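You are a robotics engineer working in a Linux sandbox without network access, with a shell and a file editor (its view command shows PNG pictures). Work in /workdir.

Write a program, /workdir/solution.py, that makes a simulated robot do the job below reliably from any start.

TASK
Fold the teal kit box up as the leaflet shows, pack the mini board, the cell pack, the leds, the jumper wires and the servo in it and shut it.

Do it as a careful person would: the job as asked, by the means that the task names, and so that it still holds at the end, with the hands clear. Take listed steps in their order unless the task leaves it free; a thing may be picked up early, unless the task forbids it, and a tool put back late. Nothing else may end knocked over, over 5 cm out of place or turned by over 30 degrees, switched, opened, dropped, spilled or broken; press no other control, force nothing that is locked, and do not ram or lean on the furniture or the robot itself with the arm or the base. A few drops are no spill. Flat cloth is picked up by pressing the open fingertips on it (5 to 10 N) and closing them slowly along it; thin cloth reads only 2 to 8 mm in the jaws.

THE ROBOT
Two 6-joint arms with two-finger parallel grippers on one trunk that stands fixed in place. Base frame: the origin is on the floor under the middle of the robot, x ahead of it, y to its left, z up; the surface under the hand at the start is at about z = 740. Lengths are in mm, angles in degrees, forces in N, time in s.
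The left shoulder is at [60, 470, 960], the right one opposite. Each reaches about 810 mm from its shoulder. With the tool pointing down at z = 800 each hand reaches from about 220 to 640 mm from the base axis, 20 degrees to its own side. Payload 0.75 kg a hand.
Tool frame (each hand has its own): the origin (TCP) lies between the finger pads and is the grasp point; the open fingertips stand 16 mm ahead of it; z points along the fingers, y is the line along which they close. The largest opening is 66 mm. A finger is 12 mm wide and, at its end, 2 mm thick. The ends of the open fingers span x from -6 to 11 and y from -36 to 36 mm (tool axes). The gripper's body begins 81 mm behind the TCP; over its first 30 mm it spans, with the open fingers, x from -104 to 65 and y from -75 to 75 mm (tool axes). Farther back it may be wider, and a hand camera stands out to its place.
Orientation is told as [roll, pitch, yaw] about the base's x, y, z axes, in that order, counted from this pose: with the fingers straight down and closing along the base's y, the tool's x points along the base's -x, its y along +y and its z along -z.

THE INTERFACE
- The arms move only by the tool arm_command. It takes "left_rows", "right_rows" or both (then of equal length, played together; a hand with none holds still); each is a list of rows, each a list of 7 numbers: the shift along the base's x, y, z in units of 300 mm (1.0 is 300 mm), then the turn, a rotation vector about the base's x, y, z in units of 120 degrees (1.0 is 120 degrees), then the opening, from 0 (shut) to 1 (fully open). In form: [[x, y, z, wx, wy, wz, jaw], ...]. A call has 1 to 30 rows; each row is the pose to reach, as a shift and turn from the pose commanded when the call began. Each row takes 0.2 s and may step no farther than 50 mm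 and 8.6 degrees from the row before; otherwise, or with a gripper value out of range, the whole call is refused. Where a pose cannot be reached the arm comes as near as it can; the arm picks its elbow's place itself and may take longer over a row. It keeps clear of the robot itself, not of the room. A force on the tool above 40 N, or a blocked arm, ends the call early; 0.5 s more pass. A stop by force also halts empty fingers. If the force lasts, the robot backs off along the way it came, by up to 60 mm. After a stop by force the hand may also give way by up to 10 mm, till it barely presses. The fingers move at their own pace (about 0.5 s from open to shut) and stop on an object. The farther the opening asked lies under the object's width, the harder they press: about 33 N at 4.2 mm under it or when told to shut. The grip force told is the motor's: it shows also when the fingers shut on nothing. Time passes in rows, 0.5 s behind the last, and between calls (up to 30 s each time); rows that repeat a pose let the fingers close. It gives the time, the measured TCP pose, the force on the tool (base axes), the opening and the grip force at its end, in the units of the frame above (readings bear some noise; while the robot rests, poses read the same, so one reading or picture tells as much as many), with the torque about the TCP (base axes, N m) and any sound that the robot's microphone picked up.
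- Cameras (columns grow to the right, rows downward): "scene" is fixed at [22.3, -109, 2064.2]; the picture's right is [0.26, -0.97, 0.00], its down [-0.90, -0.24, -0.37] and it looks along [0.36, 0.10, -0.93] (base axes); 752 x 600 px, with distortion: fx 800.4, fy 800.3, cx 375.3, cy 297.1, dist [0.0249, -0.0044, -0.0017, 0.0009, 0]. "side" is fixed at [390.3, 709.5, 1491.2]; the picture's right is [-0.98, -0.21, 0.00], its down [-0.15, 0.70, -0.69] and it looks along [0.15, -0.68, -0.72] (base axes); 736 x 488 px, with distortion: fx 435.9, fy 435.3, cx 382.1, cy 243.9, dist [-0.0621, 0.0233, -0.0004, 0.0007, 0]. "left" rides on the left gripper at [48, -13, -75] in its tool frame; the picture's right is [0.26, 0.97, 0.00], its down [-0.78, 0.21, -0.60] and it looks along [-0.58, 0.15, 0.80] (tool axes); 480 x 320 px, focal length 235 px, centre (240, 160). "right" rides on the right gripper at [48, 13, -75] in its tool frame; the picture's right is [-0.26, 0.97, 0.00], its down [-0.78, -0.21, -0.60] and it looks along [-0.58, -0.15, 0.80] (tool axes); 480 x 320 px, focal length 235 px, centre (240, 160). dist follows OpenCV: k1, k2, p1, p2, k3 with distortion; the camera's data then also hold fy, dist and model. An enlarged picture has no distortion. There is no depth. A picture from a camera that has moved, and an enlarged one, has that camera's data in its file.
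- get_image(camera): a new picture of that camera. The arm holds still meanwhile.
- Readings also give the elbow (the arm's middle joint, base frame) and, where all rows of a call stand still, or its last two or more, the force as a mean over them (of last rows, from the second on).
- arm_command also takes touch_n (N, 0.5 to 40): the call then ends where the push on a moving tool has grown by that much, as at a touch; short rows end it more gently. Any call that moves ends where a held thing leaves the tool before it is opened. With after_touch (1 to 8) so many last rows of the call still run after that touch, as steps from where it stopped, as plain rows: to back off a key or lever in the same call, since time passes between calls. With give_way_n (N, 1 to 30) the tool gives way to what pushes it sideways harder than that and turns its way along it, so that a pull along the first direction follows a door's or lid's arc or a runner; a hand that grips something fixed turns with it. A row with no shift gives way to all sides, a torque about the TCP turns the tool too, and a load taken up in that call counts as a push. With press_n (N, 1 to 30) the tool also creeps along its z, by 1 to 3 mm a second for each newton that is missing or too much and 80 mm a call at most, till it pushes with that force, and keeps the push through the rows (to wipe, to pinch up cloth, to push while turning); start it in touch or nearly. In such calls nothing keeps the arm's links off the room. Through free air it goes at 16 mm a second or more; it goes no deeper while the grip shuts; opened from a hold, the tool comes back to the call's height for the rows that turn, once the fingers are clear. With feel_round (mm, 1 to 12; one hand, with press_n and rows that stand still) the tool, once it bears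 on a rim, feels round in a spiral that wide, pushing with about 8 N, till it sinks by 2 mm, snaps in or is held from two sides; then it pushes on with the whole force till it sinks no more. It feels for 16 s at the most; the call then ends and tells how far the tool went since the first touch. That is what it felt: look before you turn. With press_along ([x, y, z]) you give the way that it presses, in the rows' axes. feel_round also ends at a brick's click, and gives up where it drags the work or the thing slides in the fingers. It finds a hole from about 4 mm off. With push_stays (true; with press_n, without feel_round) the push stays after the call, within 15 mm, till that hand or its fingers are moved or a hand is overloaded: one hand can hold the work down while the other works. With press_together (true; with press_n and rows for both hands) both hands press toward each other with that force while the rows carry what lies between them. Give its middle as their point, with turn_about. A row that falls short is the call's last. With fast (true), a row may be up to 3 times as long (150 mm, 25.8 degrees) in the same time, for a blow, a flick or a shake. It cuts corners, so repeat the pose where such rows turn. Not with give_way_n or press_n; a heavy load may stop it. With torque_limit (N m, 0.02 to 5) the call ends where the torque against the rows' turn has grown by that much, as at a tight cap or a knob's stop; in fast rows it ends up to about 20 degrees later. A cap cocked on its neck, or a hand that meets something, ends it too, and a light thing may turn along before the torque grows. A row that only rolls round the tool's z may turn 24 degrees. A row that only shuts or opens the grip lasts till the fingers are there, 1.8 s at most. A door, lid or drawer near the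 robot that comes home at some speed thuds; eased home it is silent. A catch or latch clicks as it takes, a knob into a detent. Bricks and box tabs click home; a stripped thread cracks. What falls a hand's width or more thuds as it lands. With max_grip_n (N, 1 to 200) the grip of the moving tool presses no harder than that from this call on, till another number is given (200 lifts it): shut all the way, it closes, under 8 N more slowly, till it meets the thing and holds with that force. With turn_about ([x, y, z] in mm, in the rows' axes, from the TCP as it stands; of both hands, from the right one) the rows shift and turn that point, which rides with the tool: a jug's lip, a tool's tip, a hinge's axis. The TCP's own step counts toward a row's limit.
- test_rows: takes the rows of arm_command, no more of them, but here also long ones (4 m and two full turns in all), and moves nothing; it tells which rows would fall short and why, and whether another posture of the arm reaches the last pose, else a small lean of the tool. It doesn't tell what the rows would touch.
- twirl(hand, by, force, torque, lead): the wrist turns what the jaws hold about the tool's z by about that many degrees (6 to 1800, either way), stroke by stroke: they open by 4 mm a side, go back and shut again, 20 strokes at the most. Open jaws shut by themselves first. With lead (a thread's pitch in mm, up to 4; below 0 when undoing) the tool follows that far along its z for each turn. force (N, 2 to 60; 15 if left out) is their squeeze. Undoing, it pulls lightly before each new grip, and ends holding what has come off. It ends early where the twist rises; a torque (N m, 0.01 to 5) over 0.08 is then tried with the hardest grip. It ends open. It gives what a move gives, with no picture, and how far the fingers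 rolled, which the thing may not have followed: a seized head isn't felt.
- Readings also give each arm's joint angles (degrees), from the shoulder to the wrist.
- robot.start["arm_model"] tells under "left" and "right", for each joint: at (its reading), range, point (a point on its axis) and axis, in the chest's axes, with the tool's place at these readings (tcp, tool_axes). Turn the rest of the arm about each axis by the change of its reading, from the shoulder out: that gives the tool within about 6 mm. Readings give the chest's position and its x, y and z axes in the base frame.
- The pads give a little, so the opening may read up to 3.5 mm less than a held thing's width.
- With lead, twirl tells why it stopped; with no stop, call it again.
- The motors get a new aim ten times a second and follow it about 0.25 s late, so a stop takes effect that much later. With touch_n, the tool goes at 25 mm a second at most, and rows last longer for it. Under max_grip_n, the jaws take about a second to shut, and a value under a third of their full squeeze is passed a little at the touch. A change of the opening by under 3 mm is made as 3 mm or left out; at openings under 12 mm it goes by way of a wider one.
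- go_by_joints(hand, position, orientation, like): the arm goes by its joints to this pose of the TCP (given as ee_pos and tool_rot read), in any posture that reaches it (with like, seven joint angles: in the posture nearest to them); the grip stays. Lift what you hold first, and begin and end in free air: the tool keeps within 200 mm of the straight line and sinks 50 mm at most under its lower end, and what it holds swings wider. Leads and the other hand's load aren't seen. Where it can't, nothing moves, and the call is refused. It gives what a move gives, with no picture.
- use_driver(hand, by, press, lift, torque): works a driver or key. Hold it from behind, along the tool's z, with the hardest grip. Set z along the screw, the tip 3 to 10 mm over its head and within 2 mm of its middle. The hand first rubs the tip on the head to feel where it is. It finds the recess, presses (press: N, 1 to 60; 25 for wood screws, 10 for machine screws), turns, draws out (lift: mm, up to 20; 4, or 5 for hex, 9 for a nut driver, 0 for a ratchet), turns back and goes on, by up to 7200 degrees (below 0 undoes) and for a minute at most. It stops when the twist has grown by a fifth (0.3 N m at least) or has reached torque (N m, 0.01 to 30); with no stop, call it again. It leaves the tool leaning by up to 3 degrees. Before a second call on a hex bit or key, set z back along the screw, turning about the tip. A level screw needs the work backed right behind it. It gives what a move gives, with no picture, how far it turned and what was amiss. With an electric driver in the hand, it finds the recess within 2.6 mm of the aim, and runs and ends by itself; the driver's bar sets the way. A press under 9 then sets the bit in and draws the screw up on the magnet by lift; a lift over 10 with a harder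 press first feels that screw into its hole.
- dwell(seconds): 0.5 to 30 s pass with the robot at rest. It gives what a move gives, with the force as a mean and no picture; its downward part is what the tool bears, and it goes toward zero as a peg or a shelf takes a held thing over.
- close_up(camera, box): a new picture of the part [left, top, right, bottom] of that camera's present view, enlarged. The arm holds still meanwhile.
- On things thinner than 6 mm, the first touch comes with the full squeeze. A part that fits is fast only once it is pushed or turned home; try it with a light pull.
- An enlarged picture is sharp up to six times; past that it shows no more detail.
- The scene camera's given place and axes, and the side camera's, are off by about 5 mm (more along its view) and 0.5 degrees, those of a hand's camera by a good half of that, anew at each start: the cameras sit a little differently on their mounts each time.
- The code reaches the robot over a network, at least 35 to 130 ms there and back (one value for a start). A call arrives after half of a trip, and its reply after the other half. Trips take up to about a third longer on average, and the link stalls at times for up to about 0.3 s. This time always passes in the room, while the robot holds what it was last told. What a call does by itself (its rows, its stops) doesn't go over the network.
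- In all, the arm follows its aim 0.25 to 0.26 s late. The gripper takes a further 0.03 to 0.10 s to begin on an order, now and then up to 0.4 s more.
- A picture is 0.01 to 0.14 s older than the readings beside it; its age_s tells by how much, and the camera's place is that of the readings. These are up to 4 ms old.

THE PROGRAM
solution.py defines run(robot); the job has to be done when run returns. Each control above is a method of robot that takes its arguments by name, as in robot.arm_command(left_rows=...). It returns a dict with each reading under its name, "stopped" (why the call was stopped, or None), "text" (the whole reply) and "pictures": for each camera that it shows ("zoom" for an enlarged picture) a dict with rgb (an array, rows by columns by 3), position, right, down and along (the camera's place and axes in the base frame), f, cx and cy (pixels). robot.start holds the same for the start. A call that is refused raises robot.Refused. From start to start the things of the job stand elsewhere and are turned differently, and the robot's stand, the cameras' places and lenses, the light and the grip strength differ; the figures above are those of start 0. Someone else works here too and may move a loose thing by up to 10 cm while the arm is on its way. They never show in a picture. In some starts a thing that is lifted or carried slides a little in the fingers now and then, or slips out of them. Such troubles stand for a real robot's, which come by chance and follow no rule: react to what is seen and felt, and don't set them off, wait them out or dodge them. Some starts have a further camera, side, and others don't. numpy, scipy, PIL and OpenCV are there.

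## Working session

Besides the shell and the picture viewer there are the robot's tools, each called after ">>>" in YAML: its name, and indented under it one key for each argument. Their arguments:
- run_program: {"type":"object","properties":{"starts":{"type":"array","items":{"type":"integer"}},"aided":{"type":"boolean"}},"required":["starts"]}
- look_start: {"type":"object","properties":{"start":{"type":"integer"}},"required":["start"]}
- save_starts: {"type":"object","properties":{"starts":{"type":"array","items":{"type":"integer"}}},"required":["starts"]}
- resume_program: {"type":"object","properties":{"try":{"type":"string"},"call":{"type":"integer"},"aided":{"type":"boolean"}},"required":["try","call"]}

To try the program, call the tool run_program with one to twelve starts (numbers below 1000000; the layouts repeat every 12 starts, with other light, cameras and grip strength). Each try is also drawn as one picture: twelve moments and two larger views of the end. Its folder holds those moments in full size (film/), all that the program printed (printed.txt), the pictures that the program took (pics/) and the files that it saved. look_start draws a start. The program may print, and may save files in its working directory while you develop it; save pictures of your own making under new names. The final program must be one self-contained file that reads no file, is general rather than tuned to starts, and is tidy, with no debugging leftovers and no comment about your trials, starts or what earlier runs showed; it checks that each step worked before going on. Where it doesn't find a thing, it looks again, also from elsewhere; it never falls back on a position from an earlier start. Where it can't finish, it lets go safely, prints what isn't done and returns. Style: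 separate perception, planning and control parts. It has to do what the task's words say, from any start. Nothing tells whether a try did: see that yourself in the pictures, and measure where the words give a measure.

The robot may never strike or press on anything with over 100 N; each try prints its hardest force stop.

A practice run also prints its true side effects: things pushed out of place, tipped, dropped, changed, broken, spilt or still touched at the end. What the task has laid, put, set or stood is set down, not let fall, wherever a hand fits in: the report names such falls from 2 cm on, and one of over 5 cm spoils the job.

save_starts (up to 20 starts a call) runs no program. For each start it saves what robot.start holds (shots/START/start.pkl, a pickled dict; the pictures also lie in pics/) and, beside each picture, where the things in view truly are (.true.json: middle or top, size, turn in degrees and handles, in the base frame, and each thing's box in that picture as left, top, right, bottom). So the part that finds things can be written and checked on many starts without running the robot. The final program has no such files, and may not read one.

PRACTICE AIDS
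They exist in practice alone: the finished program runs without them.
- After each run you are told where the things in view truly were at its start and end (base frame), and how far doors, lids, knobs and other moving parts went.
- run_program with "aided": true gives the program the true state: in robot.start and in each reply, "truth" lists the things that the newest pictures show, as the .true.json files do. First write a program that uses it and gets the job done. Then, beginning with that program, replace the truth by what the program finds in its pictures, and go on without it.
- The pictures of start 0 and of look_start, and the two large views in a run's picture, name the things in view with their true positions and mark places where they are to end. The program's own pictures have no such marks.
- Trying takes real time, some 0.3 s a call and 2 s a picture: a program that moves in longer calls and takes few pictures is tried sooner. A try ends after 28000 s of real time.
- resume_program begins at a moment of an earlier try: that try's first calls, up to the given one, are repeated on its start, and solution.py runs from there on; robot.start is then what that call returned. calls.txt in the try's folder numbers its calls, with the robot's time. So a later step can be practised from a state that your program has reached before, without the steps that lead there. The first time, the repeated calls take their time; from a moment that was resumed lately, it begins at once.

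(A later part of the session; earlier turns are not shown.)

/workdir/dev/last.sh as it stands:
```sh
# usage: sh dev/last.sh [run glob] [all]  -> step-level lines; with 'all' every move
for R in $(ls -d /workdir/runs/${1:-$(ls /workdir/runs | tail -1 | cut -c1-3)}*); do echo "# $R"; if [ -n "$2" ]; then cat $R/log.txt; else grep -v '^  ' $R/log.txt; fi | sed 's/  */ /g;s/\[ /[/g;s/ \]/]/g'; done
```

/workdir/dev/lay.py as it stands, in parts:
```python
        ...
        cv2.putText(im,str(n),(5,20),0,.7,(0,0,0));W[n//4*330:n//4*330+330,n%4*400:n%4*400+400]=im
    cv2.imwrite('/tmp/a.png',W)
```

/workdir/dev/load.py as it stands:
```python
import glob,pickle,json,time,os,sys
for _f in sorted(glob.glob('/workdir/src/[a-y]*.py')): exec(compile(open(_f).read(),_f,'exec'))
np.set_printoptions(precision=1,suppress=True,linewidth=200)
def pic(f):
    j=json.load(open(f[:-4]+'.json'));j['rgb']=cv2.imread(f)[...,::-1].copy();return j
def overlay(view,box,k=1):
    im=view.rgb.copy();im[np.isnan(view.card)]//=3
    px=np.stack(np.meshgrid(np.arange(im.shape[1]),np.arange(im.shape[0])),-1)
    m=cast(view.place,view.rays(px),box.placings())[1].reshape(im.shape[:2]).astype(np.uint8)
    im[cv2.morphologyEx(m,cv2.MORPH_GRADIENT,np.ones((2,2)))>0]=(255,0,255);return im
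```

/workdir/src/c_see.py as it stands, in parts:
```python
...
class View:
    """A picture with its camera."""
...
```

>>> run_program:
  starts: [105,111,117,103,109,113,100]
  aided: true

```text
start 105: the program ran to its end; ended at 78 s after 69 calls; force stops 0; side effects: none; picture: runs/046_start105/film.png
truly, at the start (base frame, mm): teal kit box middle [397.0, 6.0, 741.0], turned 20.0 degrees; mini board middle [438.0, -372.0, 748.0], turned -51.0 degrees; teal kit box inside top [396.0, 7.0, 743.0], turned 20.0 degrees; cell pack middle [437.0, -278.0, 748.0], turned -85.0 degrees; leds middle [303.0, -343.0, 748.0], turned 69.0 degrees; jumper wires middle [544.0, -240.0, 748.0], turned -45.0 degrees; servo middle [314.0, -211.0, 749.0], turned -50.0 degrees; teal kit box left side middle [283.0, -35.0, 741.0], turned to 0.0 degrees (shut 90.0, open 0.0); teal kit box back wall middle [359.0, 110.0, 741.0], turned to -0.0 degrees (shut 90.0, open 0.0); teal kit box left back ear middle [247.0, 66.0, 741.0], turned to 0.0 degrees (shut 90.0, open 0.0); teal kit box front wall middle [434.0, -98.0, 741.0], turned to -0.0 degrees (shut 90.0, open 0.0); teal kit box left front ear middle [320.0, -136.0, 741.0], turned to -0.0 degrees (shut 90.0, open 0.0); teal kit box right side middle [510.0, 47.0, 741.0], turned to -0.0 degrees (shut 90.0, open 0.0); teal kit box wall top middle [445.0, -129.0, 741.0], turned to -0.0 degrees (shut 90.0, open 0.0); teal kit box right back ear middle [473.0, 148.0, 741.0], turned to 0.0 degrees (shut 90.0, open 0.0); teal kit box inner wall middle [456.0, -159.0, 741.0], turned to -0.0 degrees (shut 90.0, open 0.0)
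truly, at the end (base frame, mm): teal kit box middle [397.0, 6.0, 741.0], turned 20.0 degrees; mini board middle [438.0, -372.0, 748.0], turned -51.0 degrees; teal kit box inside top [396.0, 7.0, 743.0], turned 20.0 degrees; cell pack middle [437.0, -278.0, 748.0], turned -85.0 degrees; leds middle [303.0, -343.0, 748.0], turned 69.0 degrees; jumper wires middle [544.0, -240.0, 748.0], turned -45.0 degrees; servo middle [314.0, -211.0, 749.0], turned -50.0 degrees; teal kit box left front ear middle [320.0, -136.0, 741.0], turned to -0.0 degrees (shut 90.0, open 0.0); teal kit box inner wall middle [456.0, -159.0, 741.0], turned to -0.0 degrees (shut 90.0, open 0.0); teal kit box wall top middle [445.0, -129.0, 741.0], turned to -0.0 degrees (shut 90.0, open 0.0); teal kit box left side middle [283.0, -35.0, 741.0], turned to 0.0 degrees (shut 90.0, open 0.0); teal kit box front wall middle [434.0, -98.0, 741.0], turned to -0.0 degrees (shut 90.0, open 0.0); green keycap middle [345.0, 492.0, 746.0], turned -88.0 degrees; teal kit box left back ear middle [247.0, 66.0, 741.0], turned to 0.0 degrees (shut 90.0, open 0.0); white keycap middle [397.0, 492.0, 746.0], turned -96.0 degrees; purple keycap middle [345.0, 442.0, 746.0], turned -92.0 degrees
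truly, parts that move: teal kit box left side turns from 90 (shut) to 0 (open) degrees: 0 at the start, 0 to 0 on the way, 0 at the end; teal kit box back wall turns from 90 (shut) to 0 (open) degrees: -0 at the start, -0 to -0 on the way, -0 at the end; teal kit box left back ear turns from 90 (shut) to 0 (open) degrees: 0 at the start, 0 to 0 on the way, 0 at the end; teal kit box front wall turns from 90 (shut) to 0 (open) degrees: -0 at the start, -0 to -0 on the way, -0 at the end; teal kit box left front ear turns from 90 (shut) to 0 (open) degrees: -0 at the start, -0 to -0 on the way, -0 at the end; teal kit box right side turns from 90 (shut) to 0 (open) degrees: -0 at the start, -0 to -0 on the way, -0 at the end; teal kit box wall top turns from 90 (shut) to 0 (open) degrees: -0 at the start, -0 to -0 on the way, -0 at the end; teal kit box right back ear turns from 90 (shut) to 0 (open) degrees: 0 at the start, 0 to 0 on the way, 0 at the end

start 111: the program ran to its end; ended at 81 s after 69 calls; force stops 0; side effects: none; picture: runs/046_start111/film.png
truly, at the start (base frame, mm): teal kit box middle [418.0, -10.0, 741.0], turned 15.0 degrees; mini board middle [305.0, -261.0, 748.0], turned -114.0 degrees; teal kit box inside top [418.0, -8.0, 743.0], turned 15.0 degrees; cell pack middle [378.0, -361.0, 748.0], turned 47.0 degrees; leds middle [527.0, -285.0, 748.0], turned 68.0 degrees; jumper wires middle [276.0, -380.0, 748.0], turned -96.0 degrees; servo middle [467.0, -368.0, 749.0], turned 82.0 degrees; teal kit box left side middle [301.0, -40.0, 741.0], turned to 0.0 degrees (shut 90.0, open 0.0); teal kit box left back ear middle [275.0, 64.0, 741.0], turned to 0.0 degrees (shut 90.0, open 0.0); teal kit box left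 front ear middle [329.0, -144.0, 741.0], turned to -0.0 degrees (shut 90.0, open 0.0); teal kit box back wall middle [390.0, 97.0, 741.0], turned to -0.0 degrees (shut 90.0, open 0.0); teal kit box front wall middle [446.0, -117.0, 741.0], turned to -0.0 degrees (shut 90.0, open 0.0); teal kit box wall top middle [454.0, -149.0, 741.0], turned to -0.0 degrees (shut 90.0, open 0.0); teal kit box left lid wing middle [257.0, 175.0, 741.0], turned to 0.0 degrees (shut 90.0, open 0.0); teal kit box inner wall middle [462.0, -179.0, 741.0], turned to -0.0 degrees (shut 90.0, open 0.0); teal kit box lid middle [364.0, 199.0, 741.0], turned to 0.0 degrees (shut 90.0, open 0.0)
truly, at the end (base frame, mm): teal kit box middle [418.0, -10.0, 741.0], turned 15.0 degrees; mini board middle [305.0, -261.0, 748.0], turned -114.0 degrees; teal kit box inside top [418.0, -8.0, 743.0], turned 15.0 degrees; cell pack middle [378.0, -361.0, 748.0], turned 47.0 degrees; leds middle [527.0, -285.0, 748.0], turned 68.0 degrees; jumper wires middle [345.0, -436.0, 748.0], turned -127.0 degrees; servo middle [467.0, -368.0, 749.0], turned 82.0 degrees; teal kit box inner wall middle [462.0, -179.0, 741.0], turned to -0.0 degrees (shut 90.0, open 0.0); teal kit box wall top middle [454.0, -149.0, 741.0], turned to -0.0 degrees (shut 90.0, open 0.0); keypad case middle [395.0, 563.0, 757.0], turned -90.0 degrees; teal kit box front wall middle [446.0, -117.0, 741.0], turned to -0.0 degrees (shut 90.0, open 0.0); teal kit box left front ear middle [329.0, -144.0, 741.0], turned to -0.0 degrees (shut 90.0, open 0.0); green keycap middle [295.0, 442.0, 746.0], turned -88.0 degrees; white keycap middle [347.0, 443.0, 746.0], turned -96.0 degrees; pink keycap middle [399.0, 442.0, 746.0], turned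 -89.0 degrees; purple keycap middle [295.0, 392.0, 746.0], turned -92.0 degrees
truly, parts that move: teal kit box left side turns from 90 (shut) to 0 (open) degrees: 0 at the start, 0 to 0 on the way, 0 at the end; teal kit box left back ear turns from 90 (shut) to 0 (open) degrees: 0 at the start, 0 to 0 on the way, 0 at the end; teal kit box left front ear turns from 90 (shut) to 0 (open) degrees: -0 at the start, -0 to -0 on the way, -0 at the end; teal kit box back wall turns from 90 (shut) to 0 (open) degrees: -0 at the start, -0 to -0 on the way, -0 at the end; teal kit box front wall turns from 90 (shut) to 0 (open) degrees: -0 at the start, -0 to -0 on the way, -0 at the end; teal kit box wall top turns from 90 (shut) to 0 (open) degrees: -0 at the start, -0 to -0 on the way, -0 at the end; teal kit box left lid wing turns from 90 (shut) to 0 (open) degrees: 0 at the start, 0 to 0 on the way, 0 at the end; teal kit box inner wall turns from 90 (shut) to 0 (open) degrees: -0 at the start, -0 to -0 on the way, -0 at the end

start 117: the program ran to its end; ended at 73 s after 69 calls; force stops 0; side effects: none; picture: runs/046_start117/film.png
truly, at the start (base frame, mm): teal kit box middle [397.0, 6.0, 741.0], turned 20.0 degrees; mini board middle [438.0, -372.0, 748.0], turned -51.0 degrees; teal kit box inside top [396.0, 8.0, 743.0], turned 20.0 degrees; cell pack middle [437.0, -277.0, 748.0], turned -85.0 degrees; leds middle [303.0, -343.0, 748.0], turned 69.0 degrees; jumper wires middle [544.0, -239.0, 748.0], turned -45.0 degrees; servo middle [314.0, -211.0, 749.0], turned -50.0 degrees; teal kit box left side middle [283.0, -35.0, 741.0], turned to 0.0 degrees (shut 90.0, open 0.0); teal kit box left back ear middle [247.0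, 66.0, 741.0], turned to 0.0 degrees (shut 90.0, open 0.0); teal kit box left front ear middle [320.0, -136.0, 741.0], turned to -0.0 degrees (shut 90.0, open 0.0); teal kit box back wall middle [359.0, 110.0, 741.0], turned to -0.0 degrees (shut 90.0, open 0.0); teal kit box front wall middle [434.0, -98.0, 741.0], turned to -0.0 degrees (shut 90.0, open 0.0); teal kit box wall top middle [445.0, -129.0, 741.0], turned to -0.0 degrees (shut 90.0, open 0.0); teal kit box left lid wing middle [219.0, 175.0, 741.0], turned to 0.0 degrees (shut 90.0, open 0.0); teal kit box inner wall middle [456.0, -159.0, 741.0], turned to -0.0 degrees (shut 90.0, open 0.0); teal kit box lid middle [323.0, 209.0, 741.0], turned to -0.0 degrees (shut 90.0, open 0.0)
truly, at the end (base frame, mm): teal kit box middle [397.0, 6.0, 741.0], turned 20.0 degrees; mini board middle [523.0, -352.0, 748.0], turned -56.0 degrees; teal kit box inside top [396.0, 8.0, 743.0], turned 20.0 degrees; cell pack middle [437.0, -277.0, 748.0], turned -85.0 degrees; leds middle [303.0, -343.0, 748.0], turned 69.0 degrees; jumper wires middle [544.0, -239.0, 748.0], turned -45.0 degrees; servo middle [314.0, -211.0, 749.0], turned -50.0 degrees; teal kit box left front ear middle [320.0, -136.0, 741.0], turned to -0.0 degrees (shut 90.0, open 0.0); teal kit box inner wall middle [456.0, -159.0, 741.0], turned to -0.0 degrees (shut 90.0, open 0.0); teal kit box wall top middle [445.0, -129.0, 741.0], turned to -0.0 degrees (shut 90.0, open 0.0); teal kit box front wall middle [434.0, -98.0, 741.0], turned to -0.0 degrees (shut 90.0, open 0.0); teal kit box left side middle [283.0, -35.0, 741.0], turned to 0.0 degrees (shut 90.0, open 0.0); green keycap middle [345.0, 492.0, 746.0], turned -88.0 degrees; teal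 kit box left back ear middle [247.0, 66.0, 741.0], turned to 0.0 degrees (shut 90.0, open 0.0); white keycap middle [397.0, 493.0, 746.0], turned -96.0 degrees; purple keycap middle [345.0, 442.0, 746.0], turned -92.0 degrees
truly, parts that move: teal kit box left side turns from 90 (shut) to 0 (open) degrees: 0 at the start, 0 to 0 on the way, 0 at the end; teal kit box left back ear turns from 90 (shut) to 0 (open) degrees: 0 at the start, 0 to 0 on the way, 0 at the end; teal kit box left front ear turns from 90 (shut) to 0 (open) degrees: -0 at the start, -0 to -0 on the way, -0 at the end; teal kit box back wall turns from 90 (shut) to 0 (open) degrees: -0 at the start, -0 to -0 on the way, -0 at the end; teal kit box front wall turns from 90 (shut) to 0 (open) degrees: -0 at the start, -0 to -0 on the way, -0 at the end; teal kit box wall top turns from 90 (shut) to 0 (open) degrees: -0 at the start, -0 to -0 on the way, -0 at the end; teal kit box left lid wing turns from 90 (shut) to 0 (open) degrees: 0 at the start, 0 to 0 on the way, 0 at the end; teal kit box inner wall turns from 90 (shut) to 0 (open) degrees: -0 at the start, -0 to -0 on the way, -0 at the end

start 103: the program ran to its end; ended at 68 s after 69 calls; force stops 0; side effects: none; picture: runs/046_start103/film.png
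truly, at the start (base frame, mm): teal kit box middle [408.0, 71.0, 741.0], turned -17.0 degrees; mini board middle [266.0, -293.0, 748.0], turned -140.0 degrees; teal kit box inside top [409.0, 73.0, 743.0], turned -17.0 degrees; cell pack middle [355.0, -231.0, 748.0], turned -18.0 degrees; leds middle [535.0, -279.0, 748.0], turned 28.0 degrees; jumper wires middle [507.0, -176.0, 748.0], turned 33.0 degrees; servo middle [459.0, -353.0, 749.0], turned 84.0 degrees; teal kit box front wall middle [376.0, -35.0, 741.0], turned to -0.0 degrees (shut 90.0, open 0.0); teal kit box left side middle [293.0, 106.0, 741.0], turned to 0.0 degrees (shut 90.0, open 0.0); teal kit box left front ear middle [262.0, 2.0, 741.0], turned to -0.0 degrees (shut 90.0, open 0.0); teal kit box wall top middle [367.0, -66.0, 741.0], turned to -0.0 degrees (shut 90.0, open 0.0); teal kit box inner wall middle [358.0, -97.0, 741.0], turned to -0.0 degrees (shut 90.0, open 0.0); teal kit box back wall middle [440.0, 177.0, 741.0], turned to -0.0 degrees (shut 90.0, open 0.0); teal kit box left back ear middle [323.0, 209.0, 741.0], turned to 0.0 degrees (shut 90.0, open 0.0); teal kit box right side middle [524.0, 37.0, 741.0], turned to -0.0 degrees (shut 90.0, open 0.0); teal kit box right front ear middle [493.0, -66.0, 741.0], turned to -0.0 degrees (shut 90.0, open 0.0)
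truly, at the end (base frame, mm): teal kit box middle [408.0, 71.0, 741.0], turned -17.0 degrees; mini board middle [266.0, -293.0, 748.0], turned -140.0 degrees; teal kit box inside top [409.0, 73.0, 743.0], turned -17.0 degrees; cell pack middle [355.0, -231.0, 748.0], turned -18.0 degrees; leds middle [535.0, -279.0, 748.0], turned 28.0 degrees; jumper wires middle [507.0, -176.0, 748.0], turned 33.0 degrees; servo middle [459.0, -353.0, 749.0], turned 84.0 degrees; green keycap middle [295.0, 542.0, 746.0], turned -88.0 degrees; white keycap middle [347.0, 543.0, 746.0], turned -96.0 degrees; purple keycap middle [295.0, 492.0, 746.0], turned -92.0 degrees; blue keycap middle [347.0, 493.0, 746.0], turned -94.0 degrees; pink keycap middle [399.0, 542.0, 746.0], turned -89.0 degrees; orange keycap middle [295.0, 443.0, 746.0], turned -87.0 degrees; yellow keycap middle [399.0, 493.0, 746.0], turned -83.0 degrees; keypad case middle [395.0, 663.0, 757.0], turned -90.0 degrees; red keycap middle [347.0, 443.0, 746.0], turned -90.0 degrees
truly, parts that move: teal kit box front wall turns from 90 (shut) to 0 (open) degrees: -0 at the start, -0 to -0 on the way, -0 at the end; teal kit box left side turns from 90 (shut) to 0 (open) degrees: 0 at the start, 0 to 0 on the way, 0 at the end; teal kit box left front ear turns from 90 (shut) to 0 (open) degrees: -0 at the start, -0 to -0 on the way, -0 at the end; teal kit box wall top turns from 90 (shut) to 0 (open) degrees: -0 at the start, -0 to -0 on the way, -0 at the end; teal kit box inner wall turns from 90 (shut) to 0 (open) degrees: -0 at the start, -0 to -0 on the way, -0 at the end; teal kit box back wall turns from 90 (shut) to 0 (open) degrees: -0 at the start, -0 to -0 on the way, -0 at the end; teal kit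 box left back ear turns from 90 (shut) to 0 (open) degrees: 0 at the start, 0 to 0 on the way, 0 at the end; teal kit box right side turns from 90 (shut) to 0 (open) degrees: -0 at the start, -0 to -0 on the way, -0 at the end

start 109: the program ran to its end; ended at 80 s after 69 calls; force stops 0; side effects: none; picture: runs/046_start109/film.png
truly, at the start (base frame, mm): teal kit box middle [393.0, 57.0, 741.0], turned 0.0 degrees; mini board middle [374.0, -249.0, 748.0], turned 89.0 degrees; teal kit box inside top [393.0, 58.0, 743.0], turned 0.0 degrees; cell pack middle [541.0, -192.0, 748.0], turned -86.0 degrees; leds middle [306.0, -263.0, 748.0], turned -120.0 degrees; jumper wires middle [489.0, -269.0, 748.0], turned -23.0 degrees; servo middle [565.0, -290.0, 749.0], turned 101.0 degrees; teal kit box front wall middle [392.0, -54.0, 741.0], turned to -0.0 degrees (shut 90.0, open 0.0); teal kit box left side middle [272.0, 58.0, 741.0], turned to 0.0 degrees (shut 90.0, open 0.0); teal kit box left front ear middle [271.0, -50.0, 741.0], turned to -0.0 degrees (shut 90.0, open 0.0); teal kit box wall top middle [392.0, -86.0, 741.0], turned to -0.0 degrees (shut 90.0, open 0.0); teal kit box inner wall middle [391.0, -118.0, 741.0], turned to -0.0 degrees (shut 90.0, open 0.0); teal kit box back wall middle [394.0, 168.0, 741.0], turned to -0.0 degrees (shut 90.0, open 0.0); teal kit box right side middle [513.0, 56.0, 741.0], turned to -0.0 degrees (shut 90.0, open 0.0); teal kit box left back ear middle [273.0, 165.0, 741.0], turned to 0.0 degrees (shut 90.0, open 0.0); teal kit box right front ear middle [512.0, -52.0, 741.0], turned to -0.0 degrees (shut 90.0, open 0.0)
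truly, at the end (base frame, mm): teal kit box middle [393.0, 57.0, 741.0], turned 0.0 degrees; mini board middle [374.0, -249.0, 748.0], turned 89.0 degrees; teal kit box inside top [393.0, 58.0, 743.0], turned 0.0 degrees; cell pack middle [541.0, -192.0, 748.0], turned -86.0 degrees; leds middle [306.0, -263.0, 748.0], turned -120.0 degrees; jumper wires middle [489.0, -269.0, 748.0], turned -23.0 degrees; servo middle [565.0, -290.0, 749.0], turned 101.0 degrees; teal kit box inner wall middle [391.0, -118.0, 741.0], turned to -0.0 degrees (shut 90.0, open 0.0); green keycap middle [295.0, 542.0, 746.0], turned -88.0 degrees; teal kit box right front ear middle [512.0, -52.0, 741.0], turned to -0.0 degrees (shut 90.0, open 0.0); white keycap middle [347.0, 543.0, 746.0], turned -96.0 degrees; purple keycap middle [295.0, 492.0, 746.0], turned -92.0 degrees; blue keycap middle [347.0, 493.0, 746.0], turned -94.0 degrees; pink keycap middle [399.0, 542.0, 746.0], turned -89.0 degrees; teal kit box wall top middle [392.0, -86.0, 741.0], turned to -0.0 degrees (shut 90.0, open 0.0); orange keycap middle [295.0, 443.0, 746.0], turned -87.0 degrees
truly, parts that move: teal kit box front wall turns from 90 (shut) to 0 (open) degrees: -0 at the start, -0 to -0 on the way, -0 at the end; teal kit box left side turns from 90 (shut) to 0 (open) degrees: 0 at the start, 0 to 0 on the way, 0 at the end; teal kit box left front ear turns from 90 (shut) to 0 (open) degrees: -0 at the start, -0 to -0 on the way, -0 at the end; teal kit box wall top turns from 90 (shut) to 0 (open) degrees: -0 at the start, -0 to -0 on the way, -0 at the end; teal kit box inner wall turns from 90 (shut) to 0 (open) degrees: -0 at the start, -0 to -0 on the way, -0 at the end; teal kit box back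 wall turns from 90 (shut) to 0 (open) degrees: -0 at the start, -0 to -0 on the way, -0 at the end; teal kit box right side turns from 90 (shut) to 0 (open) degrees: -0 at the start, -0 to -0 on the way, -0 at the end; teal kit box left back ear turns from 90 (shut) to 0 (open) degrees: 0 at the start, 0 to 0 on the way, 0 at the end

start 113: the program ran to its end; ended at 76 s after 69 calls; force stops 0; side effects: none; picture: runs/046_start113/film.png
truly, at the start (base frame, mm): teal kit box middle [484.0, 54.0, 741.0], turned -9.0 degrees; mini board middle [351.0, -266.0, 748.0], turned 45.0 degrees; teal kit box inside top [485.0, 56.0, 743.0], turned -9.0 degrees; cell pack middle [464.0, -201.0, 748.0], turned 157.0 degrees; leds middle [620.0, -281.0, 748.0], turned 96.0 degrees; jumper wires middle [469.0, -364.0, 748.0], turned 36.0 degrees; servo middle [512.0, -283.0, 749.0], turned -125.0 degrees; teal kit box left front ear middle [349.0, -34.0, 741.0], turned to -0.0 degrees (shut 90.0, open 0.0); teal kit box left side middle [365.0, 73.0, 741.0], turned to 0.0 degrees (shut 90.0, open 0.0); teal kit box front wall middle [468.0, -55.0, 741.0], turned to -0.0 degrees (shut 90.0, open 0.0); teal kit box left back ear middle [381.0, 179.0, 741.0], turned to 0.0 degrees (shut 90.0, open 0.0); teal kit box wall top middle [463.0, -87.0, 741.0], turned to -0.0 degrees (shut 90.0, open 0.0); teal kit box inner wall middle [458.0, -119.0, 741.0], turned to -0.0 degrees (shut 90.0, open 0.0); teal kit box back wall middle [501.0, 164.0, 741.0], turned to -0.0 degrees (shut 90.0, open 0.0); teal kit box left lid wing middle [409.0, 288.0, 741.0], turned to 0.0 degrees (shut 90.0, open 0.0)
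truly, at the end (base frame, mm): teal kit box middle [484.0, 54.0, 741.0], turned -9.0 degrees; mini board middle [351.0, -266.0, 748.0], turned 45.0 degrees; teal kit box inside top [485.0, 56.0, 743.0], turned -9.0 degrees; cell pack middle [464.0, -201.0, 748.0], turned 157.0 degrees; leds middle [620.0, -281.0, 748.0], turned 96.0 degrees; jumper wires middle [469.0, -364.0, 748.0], turned 36.0 degrees; servo middle [512.0, -283.0, 749.0], turned -125.0 degrees; teal kit box inner wall middle [458.0, -119.0, 741.0], turned to -0.0 degrees (shut 90.0, open 0.0); teal kit box wall top middle [463.0, -87.0, 741.0], turned to -0.0 degrees (shut 90.0, open 0.0); teal kit box right front ear middle [587.0, -70.0, 741.0], turned to -0.0 degrees (shut 90.0, open 0.0); teal kit box front wall middle [468.0, -55.0, 741.0], turned to -0.0 degrees (shut 90.0, open 0.0); green keycap middle [345.0, 492.0, 746.0], turned -88.0 degrees; white keycap middle [397.0, 493.0, 746.0], turned -96.0 degrees; purple keycap middle [345.0, 442.0, 746.0], turned -92.0 degrees; teal kit box left front ear middle [349.0, -34.0, 741.0], turned to -0.0 degrees (shut 90.0, open 0.0); keypad case middle [445.0, 613.0, 757.0], turned -90.0 degrees
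truly, parts that move: teal kit box left front ear turns from 90 (shut) to 0 (open) degrees: -0 at the start, -0 to -0 on the way, -0 at the end; teal kit box left side turns from 90 (shut) to 0 (open) degrees: 0 at the start, 0 to 0 on the way, 0 at the end; teal kit box front wall turns from 90 (shut) to 0 (open) degrees: -0 at the start, -0 to -0 on the way, -0 at the end; teal kit box left back ear turns from 90 (shut) to 0 (open) degrees: 0 at the start, 0 to 0 on the way, 0 at the end; teal kit box wall top turns from 90 (shut) to 0 (open) degrees: -0 at the start, -0 to -0 on the way, -0 at the end; teal kit box inner wall turns from 90 (shut) to 0 (open) degrees: -0 at the start, -0 to -0 on the way, -0 at the end; teal kit box back wall turns from 90 (shut) to 0 (open) degrees: -0 at the start, -0 to -0 on the way, -0 at the end; teal kit box left lid wing turns from 90 (shut) to 0 (open) degrees: 0 at the start, 0 to 0 on the way, 0 at the end

start 100: the program ran to its end; ended at 90 s after 75 calls; force stops 0; side effects: none; picture: runs/046_start100/film.png
truly, at the start (base frame, mm): teal kit box middle [438.0, 108.0, 741.0], turned 13.0 degrees; mini board middle [393.0, -211.0, 748.0], turned -26.0 degrees; teal kit box inside top [437.0, 110.0, 743.0], turned 13.0 degrees; cell pack middle [513.0, -192.0, 748.0], turned -170.0 degrees; leds middle [639.0, -224.0, 748.0], turned 82.0 degrees; jumper wires middle [629.0, -72.0, 748.0], turned -138.0 degrees; servo middle [306.0, -224.0, 749.0], turned -157.0 degrees; teal kit box left side middle [320.0, 81.0, 741.0], turned to 0.0 degrees (shut 90.0, open 0.0); teal kit box left front ear middle [346.0, -24.0, 741.0], turned to -0.0 degrees (shut 90.0, open 0.0); teal kit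 box left back ear middle [296.0, 185.0, 741.0], turned to 0.0 degrees (shut 90.0, open 0.0); teal kit box front wall middle [463.0, 1.0, 741.0], turned to -0.0 degrees (shut 90.0, open 0.0); teal kit box wall top middle [471.0, -31.0, 741.0], turned to -0.0 degrees (shut 90.0, open 0.0); teal kit box inner wall middle [478.0, -62.0, 741.0], turned to -0.0 degrees (shut 90.0, open 0.0); teal kit box back wall middle [412.0, 216.0, 741.0], turned to -0.0 degrees (shut 90.0, open 0.0); teal kit box left lid wing middle [281.0, 297.0, 741.0], turned to 0.0 degrees (shut 90.0, open 0.0); teal kit box right side middle [555.0, 136.0, 741.0], turned to -0.0 degrees (shut 90.0, open 0.0)
truly, at the end (base frame, mm): teal kit box middle [438.0, 108.0, 741.0], turned 13.0 degrees; mini board middle [393.0, -211.0, 748.0], turned -26.0 degrees; teal kit box inside top [437.0, 110.0, 743.0], turned 13.0 degrees; cell pack middle [513.0, -192.0, 748.0], turned -170.0 degrees; leds middle [639.0, -224.0, 748.0], turned 82.0 degrees; jumper wires middle [629.0, -72.0, 748.0], turned -138.0 degrees; servo middle [306.0, -224.0, 749.0], turned -157.0 degrees; teal kit box left front ear middle [346.0, -24.0, 741.0], turned to -0.0 degrees (shut 90.0, open 0.0); teal kit box inner wall middle [478.0, -62.0, 741.0], turned to -0.0 degrees (shut 90.0, open 0.0); teal kit box wall top middle [471.0, -31.0, 741.0], turned to -0.0 degrees (shut 90.0, open 0.0); teal kit box front wall middle [463.0, 1.0, 741.0], turned to -0.0 degrees (shut 90.0, open 0.0); purple keycap middle [345.0, 542.0, 746.0], turned -92.0 degrees; green keycap middle [345.0, 592.0, 746.0], turned -88.0 degrees; orange keycap middle [345.0, 492.0, 746.0], turned -87.0 degrees; blue keycap middle [397.0, 542.0, 746.0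], turned -94.0 degrees; white keycap middle [397.0, 592.0, 746.0], turned -96.0 degrees
truly, parts that move: teal kit box left side turns from 90 (shut) to 0 (open) degrees: 0 at the start, 0 to 0 on the way, 0 at the end; teal kit box left front ear turns from 90 (shut) to 0 (open) degrees: -0 at the start, -0 to -0 on the way, -0 at the end; teal kit box left back ear turns from 90 (shut) to 0 (open) degrees: 0 at the start, 0 to 0 on the way, 0 at the end; teal kit box front wall turns from 90 (shut) to 0 (open) degrees: -0 at the start, -0 to -0 on the way, -0 at the end; teal kit box wall top turns from 90 (shut) to 0 (open) degrees: -0 at the start, -0 to -0 on the way, -0 at the end; teal kit box inner wall turns from 90 (shut) to 0 (open) degrees: -0 at the start, -0 to -0 on the way, -0 at the end; teal kit box back wall turns from 90 (shut) to 0 (open) degrees: -0 at the start, -0 to -0 on the way, -0 at the end; teal kit box left lid wing turns from 90 (shut) to 0 (open) degrees: 0 at the start, 0 to 0 on the way, 0 at the end
```

```bash
cd /workdir; sh dev/last.sh 046 | cut -c1-200; cat > dev/pk.py <<'E'
from load import *
def loadview(d):
    k,png,place,axes,f,c,dist=d
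    return View(dict(rgb=cv2.imdecode(png,1),position=place,right=axes[:,0],down=axes[:,1],along=axes[:,2],f=f[0],fy=f[1],cx=c[0],cy=c[1],dist=dist))
def sets():
    for f in sorted(glob.glob('/workdir/runs/046*/data.pkl')):
        yield f.split('start')[1][:3],*pickle.load(open(f,'rb'))
E
python3 - <<'E'
import sys;sys.path.insert(0,'dev')
from pk import *
rows=[]
for s,data,T,b in sets():
    r=[]
    for d in data[1:2]+data[3:]:
        im=cv2.imdecode(d[1],1)[...,::-1];h=170;im=cv2.resize(im,(int(im.shape[1]*h/im.shape[0]),h),interpolation=cv2.INTER_AREA)
        c=np.zeros((h,255,3),np.uint8);c[:,:min(255,im.shape[1])]=im[:,:255];r.append(c)
    rows.append(np.hstack(r));cv2.putText(rows[-1],s,(3,14),0,.5,(0,255,255))
cv2.imwrite('/tmp/a.png',np.vstack(rows))
E
```

```text
# /workdir/runs/046_start100
cal 10 1058 0.29 [0.8 0. -0.2 -2.4 -1.4 -1.5 4.8 11.8 4.3 0.5 0.9 -0.2 -0.6 0.2 2.8 -0.1 0.2 0.1 -0.7 0.1] 1
cal 10 1246 0.29 [-0.8 -0.5 0.6 1.8 -0. 2.4 6.4 11.9 -0.3 -0.7 0.3 -0.2 5.1 3.9 -8.2 0.1 -0.2 0.1 -0.4 0.4] 1
stations {'near wall': array([430.6, 26.8]), 'far wall': array([390.6, 23.8]), 'front': array([390.6, 21.8]), 'lid': array([400.6, -123.2])} cam [0. 0.1 3.6] off [8.3 11.4 0.1] found 5
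# /workdir/runs/046_start103
cal 10 911 0.26 [1.2 0.1 -0.2 -3.4 -1.2 -0.6 0.7 -5.6 2.3 0.6 0. -0.3 -4.3 -1.5 -3.8 -0. -0.3 0.1 0. -0.1] 1
cal 10 1410 0.26 [-0.7 -0.2 0.1 1.9 -1.1 -2.8 -3.1 -6.3 -0.7 0.3 0.1 -0.2 0.4 -1.7 1.5 -0.1 -0.1 -0.1 0.1 -0.1] 1
stations {'near wall': array([423.8, 9.1]), 'far wall': array([383.8, 6.1]), 'front': array([383.8, 4.1]), 'lid': array([393.8, -140.9])} cam [0.1 -0. -3.9] off [3.6 -7.3 0.2] found 5
# /workdir/runs/046_start105
cal 10 982 0.27 [-1.3 -0.7 -0.3 3.5 -2.2 1.7 -31. 1.6 2.4 0.1 0.7 0.3 -2.5 -0.7 -1.6 -0.1 -0. -0. -0. -0.2] 2
cal 10 951 0.25 [0.6 0.1 0.2 -0.8 -0.1 0.4 -11.7 1.1 -1.4 -0.1 0.4 0.1 -2.5 -0.9 1.5 -0.3 -0.3 0. -0.3 -0.2] 2
stations {'near wall': array([403.7, -43.6]), 'far wall': array([363.7, -46.6]), 'front': array([363.7, -48.6]), 'lid': array([373.7, -133.6])} cam [-0.1 -0.4 -5.3] off [-16.9 1.5 0.4] found 3
# /workdir/runs/046_start109
cal 10 1066 0.28 [0.7 -0.3 0.8 -2.1 0.2 -0.7 4.7 6.1 0.9 -0.3 -0. -0.2 1.4 2.2 -1.1 -0.1 -0.1 -0. -0.1 -0.1] 2
cal 10 1324 0.25 [0.4 0.4 -0.4 -3.3 1. 2.1 -2.5 10.2 -1.5 -0.2 -0.1 0.1 0.4 -2.6 1.5 -0.2 0.2 0.1 -0.1 0.] 3
stations {'near wall': array([426.1, 23.2]), 'far wall': array([386.1, 20.2]), 'front': array([386.1, 18.2]), 'lid': array([396.1, -126.8])} cam [0. -0.2 2.5] off [-1.6 5.1 -0.9] found 5
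# /workdir/runs/046_start111
cal 10 1059 0.29 [-1.1 -0.5 0.5 3. -1.5 -2.7 0.7 7.4 5. -0.2 0.3 0.3 1.1 1. 0.7 0.1 -0.2 0.1 -0.1 0.2] 3
cal 10 1243 0.24 [1. -0.4 0.5 -3.8 2.4 3.3 16.2 12.5 -1.5 -0.3 -0.1 0.3 0.7 -0.1 -4.9 0.3 -0.5 0.1 0.1 0.] 2
stations {'near wall': array([433.4, -35.]), 'far wall': array([393.4, -38.]), 'front': array([393.4, -40.]), 'lid': array([403.4, -125.])} cam [-0.1 -0.2 -0.6] off [6.2 8. -0.3] found 4
# /workdir/runs/046_start113
cal 10 856 0.41 [-1.4 -1.4 1.1 1.3 -1.7 0.5 -2.4 -14.1 3. -0.2 0.9 0.4 -2.7 6.3 4.3 0.2 -0.1 -0.1 -0.2 0.1] 3
cal 10 1098 0.39 [0.9 1.3 -0.1 -3.4 -0.6 -2.2 9.2 -2.7 0.4 -0.2 -0.3 0.2 1.5 1.5 2.7 0. -0.5 -0.1 -0.4 -0.1] 2
stations {'near wall': array([428.4, 6.6]), 'far wall': array([388.4, 3.6]), 'front': array([388.4, 1.6]), 'lid': array([398.4, -143.4])} cam [0. 0.1 13.2] off [10.8 -4.7 0.6] found 5
# /workdir/runs/046_start117
cal 10 911 0.45 [-0.5 -0.3 -0.8 3.3 -2.2 1.1 -8.7 -4.7 4.1 0.2 1.4 0.1 2.5 0.4 -3.7 -0.2 0.1 -0.1 -0.5 0.3] 2
cal 10 913 0.31 [-0.2 -1.3 0.7 -0.9 -0.3 0.4 -6.7 -0.5 -4.9 -0.3 0.7 -0.1 0.8 0.8 -5. 0.1 -0.1 0. -0.5 0.7] 2
stations {'near wall': array([417.3, -47.6]), 'far wall': array([377.3, -50.6]), 'front': array([377.3, -52.6]), 'lid': array([387.3, -137.6])} cam [0. -0.1 -3.3] off [-5.8 -10.2 -0.4] found 4
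```

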